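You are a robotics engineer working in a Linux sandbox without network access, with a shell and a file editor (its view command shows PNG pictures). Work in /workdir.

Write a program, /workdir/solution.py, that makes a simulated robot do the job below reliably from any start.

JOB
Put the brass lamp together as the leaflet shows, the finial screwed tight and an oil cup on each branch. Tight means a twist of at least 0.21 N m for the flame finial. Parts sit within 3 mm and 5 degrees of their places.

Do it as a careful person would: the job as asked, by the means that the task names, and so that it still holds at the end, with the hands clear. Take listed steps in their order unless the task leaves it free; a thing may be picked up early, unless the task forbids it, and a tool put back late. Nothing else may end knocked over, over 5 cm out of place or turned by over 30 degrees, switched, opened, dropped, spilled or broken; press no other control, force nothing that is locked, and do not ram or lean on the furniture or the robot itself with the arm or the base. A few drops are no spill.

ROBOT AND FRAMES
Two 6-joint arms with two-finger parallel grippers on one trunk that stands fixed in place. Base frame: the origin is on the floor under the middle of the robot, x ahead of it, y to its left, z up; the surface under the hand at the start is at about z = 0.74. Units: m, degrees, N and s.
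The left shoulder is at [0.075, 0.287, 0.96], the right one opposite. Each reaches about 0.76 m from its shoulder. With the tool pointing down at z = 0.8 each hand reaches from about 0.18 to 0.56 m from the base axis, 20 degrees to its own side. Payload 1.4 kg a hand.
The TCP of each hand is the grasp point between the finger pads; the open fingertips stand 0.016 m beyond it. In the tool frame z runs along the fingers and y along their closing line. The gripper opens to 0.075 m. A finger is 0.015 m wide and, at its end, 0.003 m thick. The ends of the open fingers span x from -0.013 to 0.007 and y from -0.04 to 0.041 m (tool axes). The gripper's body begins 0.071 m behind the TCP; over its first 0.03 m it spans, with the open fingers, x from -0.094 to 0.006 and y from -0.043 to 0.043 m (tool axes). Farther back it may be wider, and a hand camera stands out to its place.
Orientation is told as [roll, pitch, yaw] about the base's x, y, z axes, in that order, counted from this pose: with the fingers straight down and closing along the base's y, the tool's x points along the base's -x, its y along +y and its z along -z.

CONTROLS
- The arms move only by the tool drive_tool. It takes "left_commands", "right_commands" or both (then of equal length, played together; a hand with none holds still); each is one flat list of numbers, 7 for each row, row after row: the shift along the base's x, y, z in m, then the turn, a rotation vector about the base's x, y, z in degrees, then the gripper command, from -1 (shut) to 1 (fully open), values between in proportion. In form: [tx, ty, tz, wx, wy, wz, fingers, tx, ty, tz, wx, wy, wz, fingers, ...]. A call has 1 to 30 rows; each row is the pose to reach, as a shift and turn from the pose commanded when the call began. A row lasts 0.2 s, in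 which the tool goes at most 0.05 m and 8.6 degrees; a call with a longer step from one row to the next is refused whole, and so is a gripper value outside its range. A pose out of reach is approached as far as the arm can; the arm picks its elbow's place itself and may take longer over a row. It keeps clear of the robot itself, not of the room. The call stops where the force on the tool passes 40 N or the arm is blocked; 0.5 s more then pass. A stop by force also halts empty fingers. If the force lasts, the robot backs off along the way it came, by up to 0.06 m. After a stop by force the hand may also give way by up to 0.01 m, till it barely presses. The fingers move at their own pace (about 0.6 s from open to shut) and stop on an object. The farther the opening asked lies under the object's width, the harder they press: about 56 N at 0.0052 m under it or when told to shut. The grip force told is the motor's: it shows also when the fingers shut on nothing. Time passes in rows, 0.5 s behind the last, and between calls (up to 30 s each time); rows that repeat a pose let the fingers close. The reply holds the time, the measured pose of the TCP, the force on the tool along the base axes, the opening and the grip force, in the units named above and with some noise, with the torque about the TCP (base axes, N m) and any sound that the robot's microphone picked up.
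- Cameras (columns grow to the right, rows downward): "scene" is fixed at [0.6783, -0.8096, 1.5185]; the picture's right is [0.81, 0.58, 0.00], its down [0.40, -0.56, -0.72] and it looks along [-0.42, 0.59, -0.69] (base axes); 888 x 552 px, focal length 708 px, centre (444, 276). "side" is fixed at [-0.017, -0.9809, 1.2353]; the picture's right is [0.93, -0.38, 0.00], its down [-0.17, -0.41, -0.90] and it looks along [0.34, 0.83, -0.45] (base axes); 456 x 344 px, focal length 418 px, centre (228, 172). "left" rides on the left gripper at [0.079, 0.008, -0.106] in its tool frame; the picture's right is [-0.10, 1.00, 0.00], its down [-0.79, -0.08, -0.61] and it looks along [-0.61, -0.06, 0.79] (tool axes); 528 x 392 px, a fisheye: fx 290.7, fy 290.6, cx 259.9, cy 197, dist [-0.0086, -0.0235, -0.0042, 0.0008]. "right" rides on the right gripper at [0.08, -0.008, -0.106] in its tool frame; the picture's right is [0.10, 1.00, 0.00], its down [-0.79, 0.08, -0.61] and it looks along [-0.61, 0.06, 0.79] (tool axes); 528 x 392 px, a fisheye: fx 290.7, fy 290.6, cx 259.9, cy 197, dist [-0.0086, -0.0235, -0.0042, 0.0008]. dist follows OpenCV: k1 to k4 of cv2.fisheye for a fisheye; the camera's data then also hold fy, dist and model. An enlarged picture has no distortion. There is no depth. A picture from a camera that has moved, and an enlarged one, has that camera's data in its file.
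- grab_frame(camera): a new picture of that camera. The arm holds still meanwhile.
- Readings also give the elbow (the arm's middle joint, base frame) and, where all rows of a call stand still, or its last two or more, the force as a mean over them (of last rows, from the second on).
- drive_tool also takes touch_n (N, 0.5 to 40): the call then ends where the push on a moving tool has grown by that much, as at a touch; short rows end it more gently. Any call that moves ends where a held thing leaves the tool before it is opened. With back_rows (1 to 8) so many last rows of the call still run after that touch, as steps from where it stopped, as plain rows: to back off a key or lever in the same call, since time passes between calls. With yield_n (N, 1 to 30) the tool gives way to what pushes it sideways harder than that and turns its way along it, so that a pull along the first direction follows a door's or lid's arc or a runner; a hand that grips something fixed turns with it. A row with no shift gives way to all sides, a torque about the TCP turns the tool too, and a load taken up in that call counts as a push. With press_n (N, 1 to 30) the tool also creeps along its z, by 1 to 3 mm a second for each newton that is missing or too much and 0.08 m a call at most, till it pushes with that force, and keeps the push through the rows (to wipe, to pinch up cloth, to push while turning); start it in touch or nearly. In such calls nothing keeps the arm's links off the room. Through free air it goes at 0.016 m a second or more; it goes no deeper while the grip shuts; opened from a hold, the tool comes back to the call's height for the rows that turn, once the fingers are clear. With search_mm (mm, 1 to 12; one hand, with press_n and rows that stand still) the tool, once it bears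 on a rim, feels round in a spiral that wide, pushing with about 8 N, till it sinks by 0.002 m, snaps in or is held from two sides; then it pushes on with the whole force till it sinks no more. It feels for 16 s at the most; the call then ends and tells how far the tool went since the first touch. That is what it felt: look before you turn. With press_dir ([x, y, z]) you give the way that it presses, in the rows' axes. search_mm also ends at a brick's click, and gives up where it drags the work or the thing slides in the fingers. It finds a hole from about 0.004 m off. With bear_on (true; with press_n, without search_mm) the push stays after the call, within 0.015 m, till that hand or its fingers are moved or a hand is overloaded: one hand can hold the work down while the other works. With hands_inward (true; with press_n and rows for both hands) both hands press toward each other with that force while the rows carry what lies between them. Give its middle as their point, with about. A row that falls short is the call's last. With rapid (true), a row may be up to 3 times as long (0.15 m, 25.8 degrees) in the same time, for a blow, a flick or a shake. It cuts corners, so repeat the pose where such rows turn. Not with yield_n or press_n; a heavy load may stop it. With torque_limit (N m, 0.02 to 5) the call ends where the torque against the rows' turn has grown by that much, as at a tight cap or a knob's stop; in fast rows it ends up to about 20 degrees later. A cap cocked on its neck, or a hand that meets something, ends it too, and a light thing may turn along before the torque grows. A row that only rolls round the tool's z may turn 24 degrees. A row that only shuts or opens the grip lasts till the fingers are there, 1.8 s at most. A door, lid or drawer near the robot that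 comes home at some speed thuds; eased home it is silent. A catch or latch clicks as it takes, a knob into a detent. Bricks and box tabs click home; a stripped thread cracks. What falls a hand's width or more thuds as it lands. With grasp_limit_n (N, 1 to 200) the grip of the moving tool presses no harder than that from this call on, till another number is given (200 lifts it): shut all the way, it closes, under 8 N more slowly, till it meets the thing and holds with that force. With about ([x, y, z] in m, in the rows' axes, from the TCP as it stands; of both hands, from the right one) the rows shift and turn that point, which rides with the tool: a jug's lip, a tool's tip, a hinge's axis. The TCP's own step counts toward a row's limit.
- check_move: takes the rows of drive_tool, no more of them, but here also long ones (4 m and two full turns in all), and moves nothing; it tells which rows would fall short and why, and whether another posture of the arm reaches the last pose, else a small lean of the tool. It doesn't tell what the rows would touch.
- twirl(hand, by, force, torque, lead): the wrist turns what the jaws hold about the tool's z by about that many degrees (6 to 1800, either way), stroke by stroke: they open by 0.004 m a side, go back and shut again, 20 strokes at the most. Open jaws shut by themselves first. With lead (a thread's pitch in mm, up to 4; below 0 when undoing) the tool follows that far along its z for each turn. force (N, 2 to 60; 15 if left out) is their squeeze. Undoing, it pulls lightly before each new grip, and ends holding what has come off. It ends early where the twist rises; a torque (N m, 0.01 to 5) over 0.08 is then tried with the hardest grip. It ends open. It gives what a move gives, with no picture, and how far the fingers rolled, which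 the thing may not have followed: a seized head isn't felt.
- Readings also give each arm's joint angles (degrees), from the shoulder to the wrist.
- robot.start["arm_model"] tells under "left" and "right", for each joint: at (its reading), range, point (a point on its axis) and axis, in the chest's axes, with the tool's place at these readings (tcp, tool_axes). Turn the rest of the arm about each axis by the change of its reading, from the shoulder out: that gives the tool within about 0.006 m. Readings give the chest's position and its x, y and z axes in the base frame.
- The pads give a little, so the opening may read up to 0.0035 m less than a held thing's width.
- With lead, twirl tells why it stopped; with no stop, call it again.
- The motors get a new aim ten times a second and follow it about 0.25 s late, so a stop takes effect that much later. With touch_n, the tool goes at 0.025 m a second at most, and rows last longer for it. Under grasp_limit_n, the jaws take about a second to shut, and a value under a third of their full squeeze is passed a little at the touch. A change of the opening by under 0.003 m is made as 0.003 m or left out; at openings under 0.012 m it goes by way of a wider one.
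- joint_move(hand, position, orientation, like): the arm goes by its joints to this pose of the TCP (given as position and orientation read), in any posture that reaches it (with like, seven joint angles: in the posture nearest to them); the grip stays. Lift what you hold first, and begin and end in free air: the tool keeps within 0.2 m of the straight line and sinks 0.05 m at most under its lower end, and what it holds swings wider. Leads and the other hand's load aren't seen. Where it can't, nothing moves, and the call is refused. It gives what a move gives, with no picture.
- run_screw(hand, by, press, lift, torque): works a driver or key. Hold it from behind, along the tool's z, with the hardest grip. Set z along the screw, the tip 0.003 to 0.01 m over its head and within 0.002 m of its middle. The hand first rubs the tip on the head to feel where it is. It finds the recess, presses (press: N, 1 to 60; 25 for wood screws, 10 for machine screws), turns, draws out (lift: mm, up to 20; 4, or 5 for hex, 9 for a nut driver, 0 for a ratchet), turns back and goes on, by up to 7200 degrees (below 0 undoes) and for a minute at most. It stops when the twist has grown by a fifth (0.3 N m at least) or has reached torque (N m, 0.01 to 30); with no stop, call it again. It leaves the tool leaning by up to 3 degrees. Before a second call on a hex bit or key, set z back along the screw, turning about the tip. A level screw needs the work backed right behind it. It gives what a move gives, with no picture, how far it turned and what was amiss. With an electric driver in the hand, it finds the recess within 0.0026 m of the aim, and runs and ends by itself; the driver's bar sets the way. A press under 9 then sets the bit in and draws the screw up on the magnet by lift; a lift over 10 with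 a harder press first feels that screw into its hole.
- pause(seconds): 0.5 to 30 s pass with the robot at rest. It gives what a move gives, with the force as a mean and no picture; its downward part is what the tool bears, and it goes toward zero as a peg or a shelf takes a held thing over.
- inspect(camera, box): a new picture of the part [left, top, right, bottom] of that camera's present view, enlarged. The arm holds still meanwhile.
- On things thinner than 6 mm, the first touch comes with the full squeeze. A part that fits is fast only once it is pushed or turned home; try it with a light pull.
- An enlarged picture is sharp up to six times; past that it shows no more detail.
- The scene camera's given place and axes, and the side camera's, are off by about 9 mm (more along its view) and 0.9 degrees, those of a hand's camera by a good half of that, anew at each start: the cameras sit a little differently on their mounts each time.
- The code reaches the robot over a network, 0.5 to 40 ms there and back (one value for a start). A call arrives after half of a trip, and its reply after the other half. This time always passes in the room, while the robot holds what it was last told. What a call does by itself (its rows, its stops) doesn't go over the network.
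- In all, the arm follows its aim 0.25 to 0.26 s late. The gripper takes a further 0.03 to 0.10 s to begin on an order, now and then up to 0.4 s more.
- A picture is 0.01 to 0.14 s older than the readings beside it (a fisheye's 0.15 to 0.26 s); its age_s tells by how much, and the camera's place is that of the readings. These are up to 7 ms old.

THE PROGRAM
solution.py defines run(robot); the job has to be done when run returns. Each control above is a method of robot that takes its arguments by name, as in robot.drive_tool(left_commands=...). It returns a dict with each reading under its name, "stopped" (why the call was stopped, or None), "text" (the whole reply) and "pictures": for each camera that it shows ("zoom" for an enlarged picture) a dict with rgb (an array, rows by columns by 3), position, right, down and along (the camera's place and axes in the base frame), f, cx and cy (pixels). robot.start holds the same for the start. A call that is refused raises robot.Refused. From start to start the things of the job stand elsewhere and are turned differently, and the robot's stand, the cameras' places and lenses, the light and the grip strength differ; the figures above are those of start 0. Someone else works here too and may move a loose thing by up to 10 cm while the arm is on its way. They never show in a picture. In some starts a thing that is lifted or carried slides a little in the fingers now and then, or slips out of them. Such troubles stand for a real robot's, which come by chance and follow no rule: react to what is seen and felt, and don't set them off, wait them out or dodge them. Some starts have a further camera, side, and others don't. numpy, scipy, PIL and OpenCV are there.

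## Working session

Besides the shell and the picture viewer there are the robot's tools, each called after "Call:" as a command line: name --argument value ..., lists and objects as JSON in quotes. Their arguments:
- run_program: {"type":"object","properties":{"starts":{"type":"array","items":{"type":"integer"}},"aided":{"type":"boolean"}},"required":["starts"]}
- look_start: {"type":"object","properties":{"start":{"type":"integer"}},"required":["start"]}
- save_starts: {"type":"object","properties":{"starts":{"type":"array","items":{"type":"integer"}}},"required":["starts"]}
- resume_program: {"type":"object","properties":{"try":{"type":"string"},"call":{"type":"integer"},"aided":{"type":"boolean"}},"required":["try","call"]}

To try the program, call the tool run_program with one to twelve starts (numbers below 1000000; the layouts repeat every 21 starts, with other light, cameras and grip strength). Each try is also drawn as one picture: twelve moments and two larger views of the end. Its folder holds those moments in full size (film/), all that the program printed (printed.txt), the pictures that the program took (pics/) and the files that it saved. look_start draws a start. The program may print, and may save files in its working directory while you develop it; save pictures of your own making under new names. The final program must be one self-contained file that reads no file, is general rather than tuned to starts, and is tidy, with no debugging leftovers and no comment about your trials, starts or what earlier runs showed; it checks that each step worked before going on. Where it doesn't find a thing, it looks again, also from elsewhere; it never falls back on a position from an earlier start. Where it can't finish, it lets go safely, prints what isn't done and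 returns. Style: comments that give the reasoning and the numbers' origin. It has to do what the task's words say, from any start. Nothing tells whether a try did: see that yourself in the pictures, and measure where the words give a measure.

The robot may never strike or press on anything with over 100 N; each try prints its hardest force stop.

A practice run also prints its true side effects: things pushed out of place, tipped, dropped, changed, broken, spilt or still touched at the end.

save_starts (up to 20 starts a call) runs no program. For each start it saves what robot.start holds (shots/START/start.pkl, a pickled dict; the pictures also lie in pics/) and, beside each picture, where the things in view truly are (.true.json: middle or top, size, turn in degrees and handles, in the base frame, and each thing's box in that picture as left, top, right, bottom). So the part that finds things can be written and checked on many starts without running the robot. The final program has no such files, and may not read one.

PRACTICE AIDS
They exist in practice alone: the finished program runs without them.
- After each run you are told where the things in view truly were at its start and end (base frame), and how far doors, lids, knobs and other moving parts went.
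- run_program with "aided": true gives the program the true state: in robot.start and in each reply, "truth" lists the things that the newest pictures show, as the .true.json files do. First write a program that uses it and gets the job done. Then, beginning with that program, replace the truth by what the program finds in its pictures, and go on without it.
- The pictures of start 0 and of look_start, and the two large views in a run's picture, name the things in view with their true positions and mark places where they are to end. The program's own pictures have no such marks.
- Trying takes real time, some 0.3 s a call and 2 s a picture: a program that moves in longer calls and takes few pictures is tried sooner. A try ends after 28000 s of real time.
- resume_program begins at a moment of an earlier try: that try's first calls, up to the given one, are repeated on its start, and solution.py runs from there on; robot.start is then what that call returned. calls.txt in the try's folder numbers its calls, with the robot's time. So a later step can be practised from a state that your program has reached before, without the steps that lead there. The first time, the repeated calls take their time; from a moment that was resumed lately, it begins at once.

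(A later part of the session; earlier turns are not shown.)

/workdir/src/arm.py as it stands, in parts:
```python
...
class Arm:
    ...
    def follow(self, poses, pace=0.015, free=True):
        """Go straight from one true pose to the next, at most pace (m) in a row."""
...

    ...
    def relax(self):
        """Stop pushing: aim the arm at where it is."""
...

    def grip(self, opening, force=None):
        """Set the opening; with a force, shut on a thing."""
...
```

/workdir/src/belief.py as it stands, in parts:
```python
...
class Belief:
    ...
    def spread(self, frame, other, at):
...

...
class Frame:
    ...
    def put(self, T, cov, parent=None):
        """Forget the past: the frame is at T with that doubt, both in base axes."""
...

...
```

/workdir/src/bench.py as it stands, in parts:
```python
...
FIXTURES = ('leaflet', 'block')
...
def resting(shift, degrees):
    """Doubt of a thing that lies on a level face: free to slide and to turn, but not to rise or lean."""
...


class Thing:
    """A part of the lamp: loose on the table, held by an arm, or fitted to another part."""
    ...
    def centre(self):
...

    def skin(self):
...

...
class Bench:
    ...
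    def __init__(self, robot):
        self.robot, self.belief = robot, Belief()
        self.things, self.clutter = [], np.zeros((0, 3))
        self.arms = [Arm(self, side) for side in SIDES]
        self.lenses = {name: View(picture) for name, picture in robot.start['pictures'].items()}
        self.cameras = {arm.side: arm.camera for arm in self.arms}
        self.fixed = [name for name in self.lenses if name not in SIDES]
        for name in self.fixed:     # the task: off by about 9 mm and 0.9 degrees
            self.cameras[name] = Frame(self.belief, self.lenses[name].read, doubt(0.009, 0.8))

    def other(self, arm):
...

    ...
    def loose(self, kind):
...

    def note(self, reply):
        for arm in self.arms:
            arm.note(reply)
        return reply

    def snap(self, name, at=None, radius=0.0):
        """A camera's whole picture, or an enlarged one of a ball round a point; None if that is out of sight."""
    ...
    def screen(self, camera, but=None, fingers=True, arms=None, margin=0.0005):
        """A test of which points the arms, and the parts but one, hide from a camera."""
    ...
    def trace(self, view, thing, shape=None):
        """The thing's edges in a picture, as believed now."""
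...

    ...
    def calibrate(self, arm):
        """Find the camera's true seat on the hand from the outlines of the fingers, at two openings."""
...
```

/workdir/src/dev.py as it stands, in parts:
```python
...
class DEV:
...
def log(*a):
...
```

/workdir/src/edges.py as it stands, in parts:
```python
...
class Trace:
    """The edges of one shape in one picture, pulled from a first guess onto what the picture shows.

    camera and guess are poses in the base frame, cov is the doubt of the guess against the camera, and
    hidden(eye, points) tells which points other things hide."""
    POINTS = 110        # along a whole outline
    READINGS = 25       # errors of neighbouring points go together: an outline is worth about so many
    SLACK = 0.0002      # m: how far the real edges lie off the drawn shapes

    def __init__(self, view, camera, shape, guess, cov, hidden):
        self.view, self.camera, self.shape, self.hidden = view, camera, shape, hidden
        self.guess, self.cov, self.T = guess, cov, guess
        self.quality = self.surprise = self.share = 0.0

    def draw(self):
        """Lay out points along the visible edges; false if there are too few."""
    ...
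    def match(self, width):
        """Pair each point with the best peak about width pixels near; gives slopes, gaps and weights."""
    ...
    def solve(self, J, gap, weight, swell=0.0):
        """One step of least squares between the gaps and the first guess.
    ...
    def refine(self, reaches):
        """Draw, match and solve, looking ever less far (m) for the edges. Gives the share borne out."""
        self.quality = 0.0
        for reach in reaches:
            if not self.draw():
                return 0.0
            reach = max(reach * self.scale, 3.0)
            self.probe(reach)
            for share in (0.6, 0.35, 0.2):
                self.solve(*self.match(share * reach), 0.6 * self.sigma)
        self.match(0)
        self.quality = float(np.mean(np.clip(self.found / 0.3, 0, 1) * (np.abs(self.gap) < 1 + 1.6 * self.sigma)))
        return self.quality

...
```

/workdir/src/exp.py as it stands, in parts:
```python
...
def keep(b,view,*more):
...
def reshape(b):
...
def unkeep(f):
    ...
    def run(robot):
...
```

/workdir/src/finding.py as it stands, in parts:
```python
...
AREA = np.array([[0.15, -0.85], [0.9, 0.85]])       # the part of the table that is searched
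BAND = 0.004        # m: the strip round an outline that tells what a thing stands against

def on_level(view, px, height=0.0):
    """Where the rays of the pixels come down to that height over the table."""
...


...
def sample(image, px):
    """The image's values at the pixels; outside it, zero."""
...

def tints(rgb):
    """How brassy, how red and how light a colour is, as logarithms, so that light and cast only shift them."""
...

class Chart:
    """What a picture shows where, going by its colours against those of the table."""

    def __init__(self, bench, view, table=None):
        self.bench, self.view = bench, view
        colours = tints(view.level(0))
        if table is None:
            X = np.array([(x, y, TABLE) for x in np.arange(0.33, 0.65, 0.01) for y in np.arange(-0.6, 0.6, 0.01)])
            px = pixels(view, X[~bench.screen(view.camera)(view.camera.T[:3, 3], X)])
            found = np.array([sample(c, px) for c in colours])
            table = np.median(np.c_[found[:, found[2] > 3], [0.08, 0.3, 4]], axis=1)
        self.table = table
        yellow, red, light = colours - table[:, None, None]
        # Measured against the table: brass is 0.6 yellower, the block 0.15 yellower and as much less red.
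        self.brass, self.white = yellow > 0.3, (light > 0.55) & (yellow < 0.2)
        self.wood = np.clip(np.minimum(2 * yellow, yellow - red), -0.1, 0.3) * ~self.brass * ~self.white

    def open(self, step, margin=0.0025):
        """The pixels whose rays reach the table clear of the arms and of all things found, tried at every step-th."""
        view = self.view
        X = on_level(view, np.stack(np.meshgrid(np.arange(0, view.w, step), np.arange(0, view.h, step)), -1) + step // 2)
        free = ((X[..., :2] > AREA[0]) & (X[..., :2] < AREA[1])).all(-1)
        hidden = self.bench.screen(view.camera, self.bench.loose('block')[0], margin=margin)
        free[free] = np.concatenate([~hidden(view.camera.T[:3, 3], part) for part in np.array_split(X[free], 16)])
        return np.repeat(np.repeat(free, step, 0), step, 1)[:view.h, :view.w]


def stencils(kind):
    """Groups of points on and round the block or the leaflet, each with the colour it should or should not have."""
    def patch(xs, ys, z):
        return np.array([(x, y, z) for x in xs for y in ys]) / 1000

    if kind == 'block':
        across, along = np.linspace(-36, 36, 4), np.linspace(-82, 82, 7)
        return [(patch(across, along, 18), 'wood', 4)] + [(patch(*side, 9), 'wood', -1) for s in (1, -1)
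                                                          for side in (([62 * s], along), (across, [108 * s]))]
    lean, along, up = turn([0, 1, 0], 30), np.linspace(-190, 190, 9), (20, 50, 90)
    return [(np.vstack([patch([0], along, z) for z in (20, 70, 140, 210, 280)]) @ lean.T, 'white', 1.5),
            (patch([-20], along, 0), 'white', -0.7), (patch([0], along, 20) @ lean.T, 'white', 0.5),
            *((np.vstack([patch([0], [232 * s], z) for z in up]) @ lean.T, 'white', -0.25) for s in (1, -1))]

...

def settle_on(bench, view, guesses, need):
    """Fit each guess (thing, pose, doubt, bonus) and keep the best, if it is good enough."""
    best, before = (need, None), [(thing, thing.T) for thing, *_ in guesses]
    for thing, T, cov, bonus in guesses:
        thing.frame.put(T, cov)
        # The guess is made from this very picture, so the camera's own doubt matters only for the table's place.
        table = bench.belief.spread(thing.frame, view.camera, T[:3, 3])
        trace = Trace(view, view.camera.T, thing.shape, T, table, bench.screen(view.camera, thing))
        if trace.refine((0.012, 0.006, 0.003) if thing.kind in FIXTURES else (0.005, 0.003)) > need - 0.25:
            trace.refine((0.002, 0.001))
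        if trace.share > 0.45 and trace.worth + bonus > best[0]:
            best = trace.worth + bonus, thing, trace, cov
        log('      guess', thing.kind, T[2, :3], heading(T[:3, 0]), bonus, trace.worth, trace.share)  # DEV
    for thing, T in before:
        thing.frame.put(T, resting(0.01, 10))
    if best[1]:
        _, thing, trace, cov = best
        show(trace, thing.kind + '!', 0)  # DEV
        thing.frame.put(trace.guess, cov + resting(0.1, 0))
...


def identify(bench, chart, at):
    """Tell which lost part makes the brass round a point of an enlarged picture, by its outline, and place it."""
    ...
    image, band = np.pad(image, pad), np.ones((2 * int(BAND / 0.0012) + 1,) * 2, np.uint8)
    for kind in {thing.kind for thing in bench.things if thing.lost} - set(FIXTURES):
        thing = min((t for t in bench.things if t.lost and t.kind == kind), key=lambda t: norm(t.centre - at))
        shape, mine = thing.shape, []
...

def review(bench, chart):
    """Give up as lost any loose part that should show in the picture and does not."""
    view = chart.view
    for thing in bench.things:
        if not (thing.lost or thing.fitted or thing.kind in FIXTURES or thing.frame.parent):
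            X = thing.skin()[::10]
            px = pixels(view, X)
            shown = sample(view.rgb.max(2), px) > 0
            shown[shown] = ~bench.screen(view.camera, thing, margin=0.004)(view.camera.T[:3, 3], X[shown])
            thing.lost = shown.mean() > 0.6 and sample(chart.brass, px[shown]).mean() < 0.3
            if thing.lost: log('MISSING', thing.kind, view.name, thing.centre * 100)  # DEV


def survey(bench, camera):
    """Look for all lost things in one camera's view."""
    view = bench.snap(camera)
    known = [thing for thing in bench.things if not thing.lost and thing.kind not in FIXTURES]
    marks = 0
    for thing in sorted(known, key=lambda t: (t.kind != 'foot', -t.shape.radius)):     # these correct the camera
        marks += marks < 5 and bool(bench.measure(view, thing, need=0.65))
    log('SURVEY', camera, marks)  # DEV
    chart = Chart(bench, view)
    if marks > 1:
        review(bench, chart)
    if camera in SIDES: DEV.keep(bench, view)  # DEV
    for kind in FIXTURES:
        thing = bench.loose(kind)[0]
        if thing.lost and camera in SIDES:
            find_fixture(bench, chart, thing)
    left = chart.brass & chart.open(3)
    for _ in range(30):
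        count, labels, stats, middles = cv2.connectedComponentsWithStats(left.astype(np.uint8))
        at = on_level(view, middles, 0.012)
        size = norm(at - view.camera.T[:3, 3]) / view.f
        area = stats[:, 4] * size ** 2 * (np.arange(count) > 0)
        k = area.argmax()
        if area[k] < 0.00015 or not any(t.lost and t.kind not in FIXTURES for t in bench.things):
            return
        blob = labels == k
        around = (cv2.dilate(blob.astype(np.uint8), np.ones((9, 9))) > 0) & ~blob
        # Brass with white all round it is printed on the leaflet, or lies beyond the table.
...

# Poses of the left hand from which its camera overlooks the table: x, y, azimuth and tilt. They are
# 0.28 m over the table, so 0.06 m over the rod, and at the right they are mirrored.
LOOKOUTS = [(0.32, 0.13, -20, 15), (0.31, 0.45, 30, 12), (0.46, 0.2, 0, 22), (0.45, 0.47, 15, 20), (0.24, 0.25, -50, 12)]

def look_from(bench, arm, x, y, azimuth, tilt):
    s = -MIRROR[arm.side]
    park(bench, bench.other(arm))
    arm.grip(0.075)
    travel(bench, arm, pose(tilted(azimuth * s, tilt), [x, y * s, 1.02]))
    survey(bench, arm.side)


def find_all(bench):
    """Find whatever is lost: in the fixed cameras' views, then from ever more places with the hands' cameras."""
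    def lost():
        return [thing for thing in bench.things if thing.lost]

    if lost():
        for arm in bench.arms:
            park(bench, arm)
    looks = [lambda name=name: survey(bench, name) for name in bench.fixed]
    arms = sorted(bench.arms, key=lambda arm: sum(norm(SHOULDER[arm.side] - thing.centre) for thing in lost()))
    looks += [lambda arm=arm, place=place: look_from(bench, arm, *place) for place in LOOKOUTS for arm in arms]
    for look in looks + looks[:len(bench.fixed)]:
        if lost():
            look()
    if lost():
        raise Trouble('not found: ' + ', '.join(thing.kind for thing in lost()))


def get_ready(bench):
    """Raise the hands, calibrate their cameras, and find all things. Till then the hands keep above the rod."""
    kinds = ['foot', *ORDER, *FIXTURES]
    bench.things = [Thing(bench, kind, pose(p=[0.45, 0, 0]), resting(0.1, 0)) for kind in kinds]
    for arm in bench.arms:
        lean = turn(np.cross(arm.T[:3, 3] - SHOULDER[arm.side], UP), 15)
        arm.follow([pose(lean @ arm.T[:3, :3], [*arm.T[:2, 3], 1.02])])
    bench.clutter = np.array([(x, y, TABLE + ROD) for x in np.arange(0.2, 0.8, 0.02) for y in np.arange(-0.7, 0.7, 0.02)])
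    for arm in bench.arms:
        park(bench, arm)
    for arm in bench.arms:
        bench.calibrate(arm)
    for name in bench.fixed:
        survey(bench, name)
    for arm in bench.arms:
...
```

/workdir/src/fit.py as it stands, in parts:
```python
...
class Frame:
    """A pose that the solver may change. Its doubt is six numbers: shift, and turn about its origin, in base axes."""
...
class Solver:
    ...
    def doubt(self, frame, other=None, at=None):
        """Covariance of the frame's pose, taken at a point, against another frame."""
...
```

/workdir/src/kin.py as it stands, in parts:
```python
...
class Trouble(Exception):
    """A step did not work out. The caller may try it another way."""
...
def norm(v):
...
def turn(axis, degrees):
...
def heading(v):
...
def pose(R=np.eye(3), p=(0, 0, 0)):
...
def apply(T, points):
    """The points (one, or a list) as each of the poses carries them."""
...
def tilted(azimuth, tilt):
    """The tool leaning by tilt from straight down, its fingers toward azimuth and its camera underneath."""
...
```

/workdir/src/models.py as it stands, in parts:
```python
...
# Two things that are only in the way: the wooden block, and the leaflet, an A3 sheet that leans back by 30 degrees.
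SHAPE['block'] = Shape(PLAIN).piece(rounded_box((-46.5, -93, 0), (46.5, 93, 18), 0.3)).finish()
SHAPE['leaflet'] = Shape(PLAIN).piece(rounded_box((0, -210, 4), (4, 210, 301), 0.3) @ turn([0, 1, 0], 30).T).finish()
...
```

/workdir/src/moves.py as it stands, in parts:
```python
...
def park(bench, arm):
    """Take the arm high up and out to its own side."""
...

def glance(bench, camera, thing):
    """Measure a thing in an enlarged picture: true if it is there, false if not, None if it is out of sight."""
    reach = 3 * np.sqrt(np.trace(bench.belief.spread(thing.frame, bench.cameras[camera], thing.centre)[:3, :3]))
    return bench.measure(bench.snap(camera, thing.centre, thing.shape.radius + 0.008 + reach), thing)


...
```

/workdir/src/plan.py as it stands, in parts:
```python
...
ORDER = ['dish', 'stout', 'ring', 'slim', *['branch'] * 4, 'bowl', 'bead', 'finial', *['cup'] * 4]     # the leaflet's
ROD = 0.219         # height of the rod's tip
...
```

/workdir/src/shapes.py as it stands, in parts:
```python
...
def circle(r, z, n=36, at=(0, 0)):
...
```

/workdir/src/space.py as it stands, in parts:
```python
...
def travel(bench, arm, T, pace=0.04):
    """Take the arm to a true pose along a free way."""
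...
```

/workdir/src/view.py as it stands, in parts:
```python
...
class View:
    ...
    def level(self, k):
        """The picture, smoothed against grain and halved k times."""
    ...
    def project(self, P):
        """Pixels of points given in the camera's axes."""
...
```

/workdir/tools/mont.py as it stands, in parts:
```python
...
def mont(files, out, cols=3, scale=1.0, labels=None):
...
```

View /workdir/v/p.png

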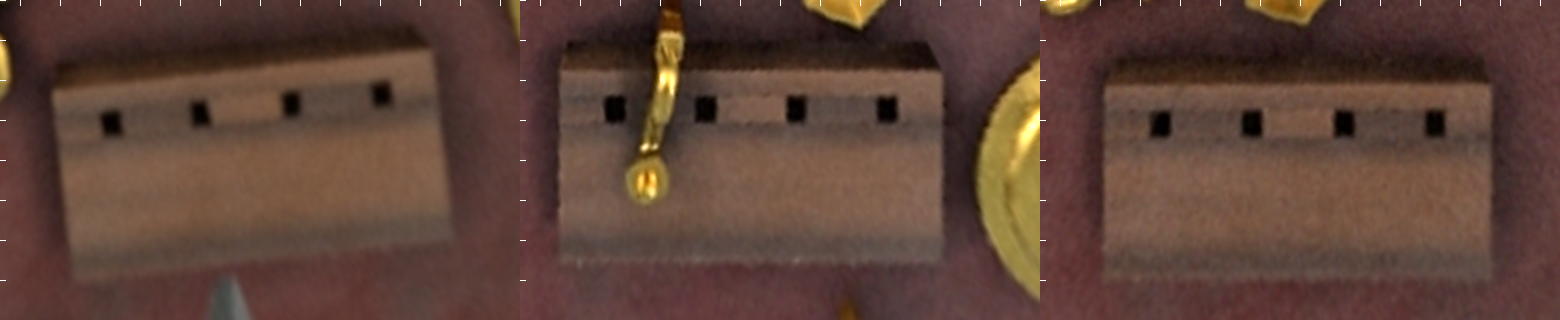

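```bash
cd /workdir/src; python3 - <<'E'
import re
s=open('finding.py').read()
a=s.index('class Chart:'); b=s.index('def settle_on')
s=s[:a]+'''class Chart:
    """What a picture shows where, going by its colours against those of the table."""

    def __init__(self, bench, view, table=None):
        self.bench, self.view, self.back = bench, view, inv(view.camera.T)
        colours = tints(view.level(0))
        if table is None:
            X = np.array([(x, y, TABLE) for x in np.arange(0.33, 0.65, 0.01) for y in np.arange(-0.6, 0.6, 0.01)])
            found = np.array([self.at(c, X[~bench.screen(view.camera)(view.camera.T[:3, 3], X)]) for c in colours])
            table = np.median(np.c_[found[:, found[2] > 3], [0.08, 0.3, 4]], axis=1)
        self.table = table
        yellow, red, light = colours - table[:, None, None]
        # Measured against the table: brass is 0.6 yellower, the block 0.15 yellower and as much less red.
        self.brass, white = yellow > 0.3, (light > 0.55) & (yellow < 0.2)
        wood = np.clip(np.minimum(2 * yellow, yellow - red), -0.1, 0.3) * ~self.brass * ~white
        self.maps = {'white': white, 'wood': wood, 'dark': np.clip(-light - 0.3, 0, 1)}

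    def at(self, image, points):
        return sample(image, self.view.project(apply(self.back, points)))

    def open(self, step, margin=0.0025):
        """The pixels whose rays reach the table clear of the arms and of all things found, tried at every step-th."""
        view = self.view
        X = on_level(view, np.stack(np.meshgrid(np.arange(0, view.w, step), np.arange(0, view.h, step)), -1) + step // 2)
        free = ((X[..., :2] > AREA[0]) & (X[..., :2] < AREA[1])).all(-1)
        hidden = self.bench.screen(view.camera, self.bench.loose('block')[0], margin=margin)
        free[free] = np.concatenate([~hidden(view.camera.T[:3, 3], part) for part in np.array_split(X[free], 16)])
        return np.repeat(np.repeat(free, step, 0), step, 1)[:view.h, :view.w]


def stencils(kind):
    """Groups of points on and round the block or the leaflet, each with the colour it should or should not have."""
    def patch(xs, ys, z):
        return np.array([(x, y, z) for x in xs for y in ys]) / 1000

    if kind == 'block':     # its four holes stand in a row, 45 mm apart
        across, along, holes = np.linspace(-36, 36, 4), np.linspace(-84, 84, 7), np.linspace(-67.5, 67.5, 4)
        rim = [patch(*side, 9) for s in (1, -1) for side in (([64 * s], along), (across, [110 * s]))]
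        return [(patch(across, along, 18), 'wood', 4), (np.vstack(rim), 'wood', -3),
                (patch([-30, -25], np.r_[holes - 2, holes + 2], 18), 'dark', 1), (patch([-27], [-45, 0, 45], 18), 'dark', -1)]
    lean, along, up = turn([0, 1, 0], 30), np.linspace(-200, 200, 11), (20, 45, 70)
    return [(np.vstack([patch([0], along, z) for z in (12, 70, 140)]) @ lean.T, 'white', 1.5),
            (patch([0], along, 10) @ lean.T, 'white', 0.7), (patch([-6, -16], along, 0), 'white', -0.7),
            *((np.vstack([patch([0], [204 * s], z) for z in up]) @ lean.T, 'white', 0.25) for s in (1, -1)),
            *((np.vstack([patch([0], [218 * s], z) for z in up]) @ lean.T, 'white', -0.15) for s in (1, -1))]


def find_fixture(thing, charts):
    """Try the block or the leaflet at all places and turns, then ever more finely round the best ones."""
    places = np.array([(x, y, TABLE) for x in np.arange(0.25, 0.9, 0.02) for y in np.arange(-0.6, 0.6, 0.02)])
    poses = pose(turn(UP, np.arange(-180, 180, 15.0) / (1 if thing.kind == 'block' else 4))[:, None], places).reshape(-1, 4, 4)
    draw = np.random.default_rng(0)
    for scatter in (0.01, 0.007, 0.004, 0.002, 0.001, 0):
        score = sum(weight * np.concatenate([chart.at(chart.maps[colour], apply(part, points)).mean(1)
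                                             for part in np.array_split(poses, 10)])
                    for chart in charts for points, colour, weight in stencils(thing.kind))
        poses = np.repeat(poses[np.argsort(-score)[:250]], 30, 0)
        poses = poses @ pose(turn(UP, draw.normal(0, 400 * scatter, len(poses))), draw.normal(0, scatter, (len(poses), 3)) * [1, 1, 0])
    log('fixture', thing.kind, score.max(), poses[0][:3, 3] * 100, heading(poses[0][:3, 0]))  # DEV
    if score.max() > 1:     # about what one clear view gives
        thing.frame.put(poses[0], resting(0.005, 2))
        thing.lost = False


'''+s[b:]
s=s.replace("if trace.refine((0.012, 0.006, 0.003) if thing.kind in FIXTURES else (0.005, 0.003)) > need - 0.25:","if trace.refine((0.005, 0.003)) > need - 0.25:")
s=s.replace("    for kind in {thing.kind for thing in bench.things if thing.lost} - set(FIXTURES):\n        thing = min((t for t in bench.things if t.lost and t.kind == kind)","    for kind in {thing.kind for thing in bench.lost()}:\n        thing = min((t for t in bench.lost() if t.kind == kind)")
a=s.index('def review'); b=s.index('# Poses of the left hand')
s=s[:a]+'''def review(bench, chart):
    """Give up as lost any loose part that should show in the picture and does not."""
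    view = chart.view
    for thing in bench.things:
        if not (thing.lost or thing.fitted or thing.kind in FIXTURES or thing.frame.parent):
            X = thing.skin()[::10]
            X = X[chart.at(view.rgb.max(2), X) > 0]
            X = X[~bench.screen(view.camera, thing, margin=0.004)(view.camera.T[:3, 3], X)]
            thing.lost = len(X) > 0.06 * len(thing.skin()) and chart.at(chart.brass, X).mean() < 0.3
            if thing.lost: log('MISSING', thing.kind, view.name, thing.centre * 100)  # DEV


def anchor(bench, camera):
    """Correct a camera's pose by a few things that are known; false if it stays too unsure to go by.

    While it is unsure, only things that are too large to be mistaken will do."""
    def sure(thing):
        return np.trace(bench.belief.spread(thing.frame, bench.cameras[camera], thing.centre)[:3, :3]) < 0.012 ** 2

    known = sorted((t for t in bench.things if not t.lost and t.kind not in FIXTURES), key=lambda t: -t.shape.radius)
    if not any(thing.kind in LANDMARKS for thing in known):
        for thing in known:
            thing.lost = True
        return True
    marks = 0
    for thing in known:
        if marks < 4 and (thing.kind in LANDMARKS or sure(thing)):
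            marks += bool(glance(bench, camera, thing, 0.7))
    log('SURVEY', camera, marks)  # DEV
    return marks > 0 or sure(known[0])


def survey(bench, camera):
    """Look for all lost parts in one camera's view. Gives the charts of what else is there: one, or none."""
    if not anchor(bench, camera):
        return []
    view = bench.snap(camera)
    chart = Chart(bench, view)
    review(bench, chart)
    left = chart.brass & chart.open(3)
    for _ in range(30):
        count, labels, stats, middles = cv2.connectedComponentsWithStats(left.astype(np.uint8))
        at = on_level(view, middles, 0.012)
        size = norm(at - view.camera.T[:3, 3]) / view.f
        area = stats[:, 4] * size ** 2 * (np.arange(count) > 0)
        k = area.argmax()
        if area[k] < 0.00015 or not bench.lost():
            break
        blob = labels == k
        around = (cv2.dilate(blob.astype(np.uint8), np.ones((9, 9))) > 0) & ~blob
        # Brass with white all round it is printed on the leaflet, or lies beyond the table.
        zoom = chart.maps['white'][around].mean() < 0.5 and bench.snap(camera, at[k], norm(stats[k, 2:4]) * size[k] / 2 + 0.012)
        log('   blob', at[k] * 100, area[k] * 1e6, bool(zoom))  # DEV
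        if zoom and DEV.dump: DEV.keep(bench, zoom, chart.table, at[k])  # DEV
        if zoom and identify(bench, Chart(bench, zoom, chart.table), at[k]):
            x, y = np.nonzero(left.T)
            left[y, x] = ~bench.screen(view.camera, bench.loose('block')[0], margin=0.0025)(
                view.camera.T[:3, 3], on_level(view, np.column_stack([x, y])))
        else:
            left &= ~blob
    DEV.keep(bench, view)  # DEV
    free, chart.back = chart.open(4, 0.0005), inv(view.camera.T)
    chart.maps = {colour: image * free for colour, image in chart.maps.items()}
    return [chart]


'''+s[b:]
a=s.index('def look_from')
s=s[:a]+'''def look_from(bench, arm, x, y, azimuth, tilt):
    s = -MIRROR[arm.side]
    try:
        park(bench, bench.other(arm))
        arm.grip(0.075)
        travel(bench, arm, pose(tilted(azimuth * s, tilt), [x, y * s, 1.02]))
    except Trouble:     # wherever the hand has got to, it sees something
        arm.relax()
    return survey(bench, arm.side)


def find_all(bench):
    """Find whatever part is lost: in the fixed cameras' views, then from ever more places with the hands'."""
    if bench.lost():
        for arm in bench.arms:
            park(bench, arm)
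    looks = [lambda name=name: survey(bench, name) for name in bench.fixed]
    arms = sorted(bench.arms, key=lambda arm: sum(norm(SHOULDER[arm.side] - thing.centre) for thing in bench.lost()))
    looks += [lambda arm=arm, place=place: look_from(bench, arm, *place) for place in LOOKOUTS for arm in arms]
    for look in looks + looks[:len(bench.fixed)]:
        if bench.lost():
            look()
    if bench.lost():
        raise Trouble('not found: ' + ', '.join(thing.kind for thing in bench.lost()))


def get_ready(bench):
    """Raise the hands, calibrate their cameras, and find all things. Till then the hands keep above the rod."""
    kinds = ['foot', *ORDER, *FIXTURES]
    bench.things = [Thing(bench, kind, pose(p=[0.45, 0, 0]), resting(0.1, 0)) for kind in kinds]
    for arm in bench.arms:
        lean = turn(np.cross(arm.T[:3, 3] - SHOULDER[arm.side], UP), 15)
        arm.follow([pose(lean @ arm.T[:3, :3], [*arm.T[:2, 3], 1.02])])
    bench.clutter = np.array([(x, y, TABLE + ROD) for x in np.arange(0.2, 0.8, 0.02) for y in np.arange(-0.7, 0.7, 0.02)])
    for arm in bench.arms:
        park(bench, arm)
    for arm in bench.arms:
        bench.calibrate(arm)
    survey(bench, 'scene')
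    charts = [chart for arm in bench.arms for chart in look_from(bench, arm, *LOOKOUTS[0])]
    park(bench, bench.arms[1])
    charts += [chart for name in bench.fixed for chart in survey(bench, name)]
    for kind in FIXTURES:
        find_fixture(bench.loose(kind)[0], charts)
    find_all(bench)
    bench.loose('foot')[0].fitted, bench.clutter = True, np.zeros((0, 3))
    for thing in bench.things:
        thing.seen = True
    bench.ground = ConvexHull([thing.centre[:2] for thing in bench.things if thing.kind not in FIXTURES]).equations
'''
s=s.replace("BAND = 0.004 ","LANDMARKS = ('foot', 'dish', 'bowl')\nBAND = 0.004 ")
open('finding.py','w').write(s)

s=open('bench.py').read()
s=s.replace('''for name in self.fixed:     # the task: off by about 9 mm and 0.9 degrees
            self.cameras[name] = Frame(self.belief, self.lenses[name].read, doubt(0.009, 0.8))''','''for name in self.fixed:     # the task: off by about 9 mm, more along the view, and 0.9 degrees
            T = self.lenses[name].read
            self.cameras[name] = Frame(self.belief, T, doubt([0.008, 0.008, 0.016], 0.8, T[:3, :3]))''')
s=s.replace('''    def note(self, reply):
        for arm in self.arms:''','''    def lost(self):
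        return [thing for thing in self.things if thing.lost and thing.kind not in FIXTURES]

    def note(self, reply):
        for arm in self.arms:''')
open('bench.py','w').write(s)
s=open('moves.py').read()
s=s.replace("def glance(bench, camera, thing):","def glance(bench, camera, thing, need=0.6):").replace("thing.shape.radius + 0.008 + reach), thing)","thing.shape.radius + 0.008 + reach), thing, need=need)")
open('moves.py','w').write(s)
s=open('edges.py').read()
s=s.replace("self.solve(*self.match(share * reach), 0.6 * self.sigma)","self.solve(*self.match(share * reach), np.hypot(0.6 * self.sigma, self.BLUR * self.view.f))")
s=s.replace("    SLACK = 0.0002 ","    BLUR = 0.0006       # radians by which a camera's blur may swell a bright thing\n    SLACK = 0.0002 ")
open('edges.py','w').write(s)
s=open('models.py').read()
s=s.replace("(-46.5, -93, 0), (46.5, 93, 18)","(-47.5, -95, 0), (47.5, 95, 18)")
open('models.py','w').write(s)
E
cat ../solution.py; cat > ../tools/ov.py <<'E'
"""Overlay the final belief on the last kept overview of each run: ov.py run..."""
from sim0 import *
import exp, glob
from exp import unkeep
ims=[]
for r in sys.argv[1:]:
    b,view,tr=unkeep(sorted(glob.glob(f'/workdir/runs/{r}/keep/o*.pkl'))[-1]); im=view.rgb[:,:,::-1].copy()
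    for t in b.things:
        if not t.lost:
            tr=Trace(view,view.camera.T,t.shape,t.T,None,lambda e,X:np.zeros(len(X),bool))
            if tr.draw():
                for p in tr.px[::1 if t.kind in FIXTURES else 4]: cv2.circle(im,tuple(np.rint(p*16).astype(int)),16,(0,255,0) if t.kind in FIXTURES else (255,0,255),-1,cv2.LINE_AA,4)
    ims.append(cv2.resize(im,(592,368),interpolation=cv2.INTER_AREA))
mont(ims,'/workdir/v/p.png',3)
E
```

```text
import os; os.environ['OMP_NUM_THREADS']=os.environ['OPENBLAS_NUM_THREADS']='1'
import sys; sys.path.insert(0,'/workdir/src')
from exp import *
cv2.setNumThreads(1)
@guarded
def run(robot):
    DEV.dump=1
    b=Bench(Counted(robot))
    try: get_ready(b)
    finally: audit(b)
```

```bash
cd /workdir; sed -i 's/    finally: audit(b)/    finally: audit(b); v=b.snap("scene"); keep(b,v)/' solution.py; free -m; df -h . | tail -1
```

```text
               total        used        free      shared  buff/cache   available
Mem:            3984         339        3429          13         443        3645
Swap:              0           0           0
/dev/vda        252G  3.2G   78G   4% /
```

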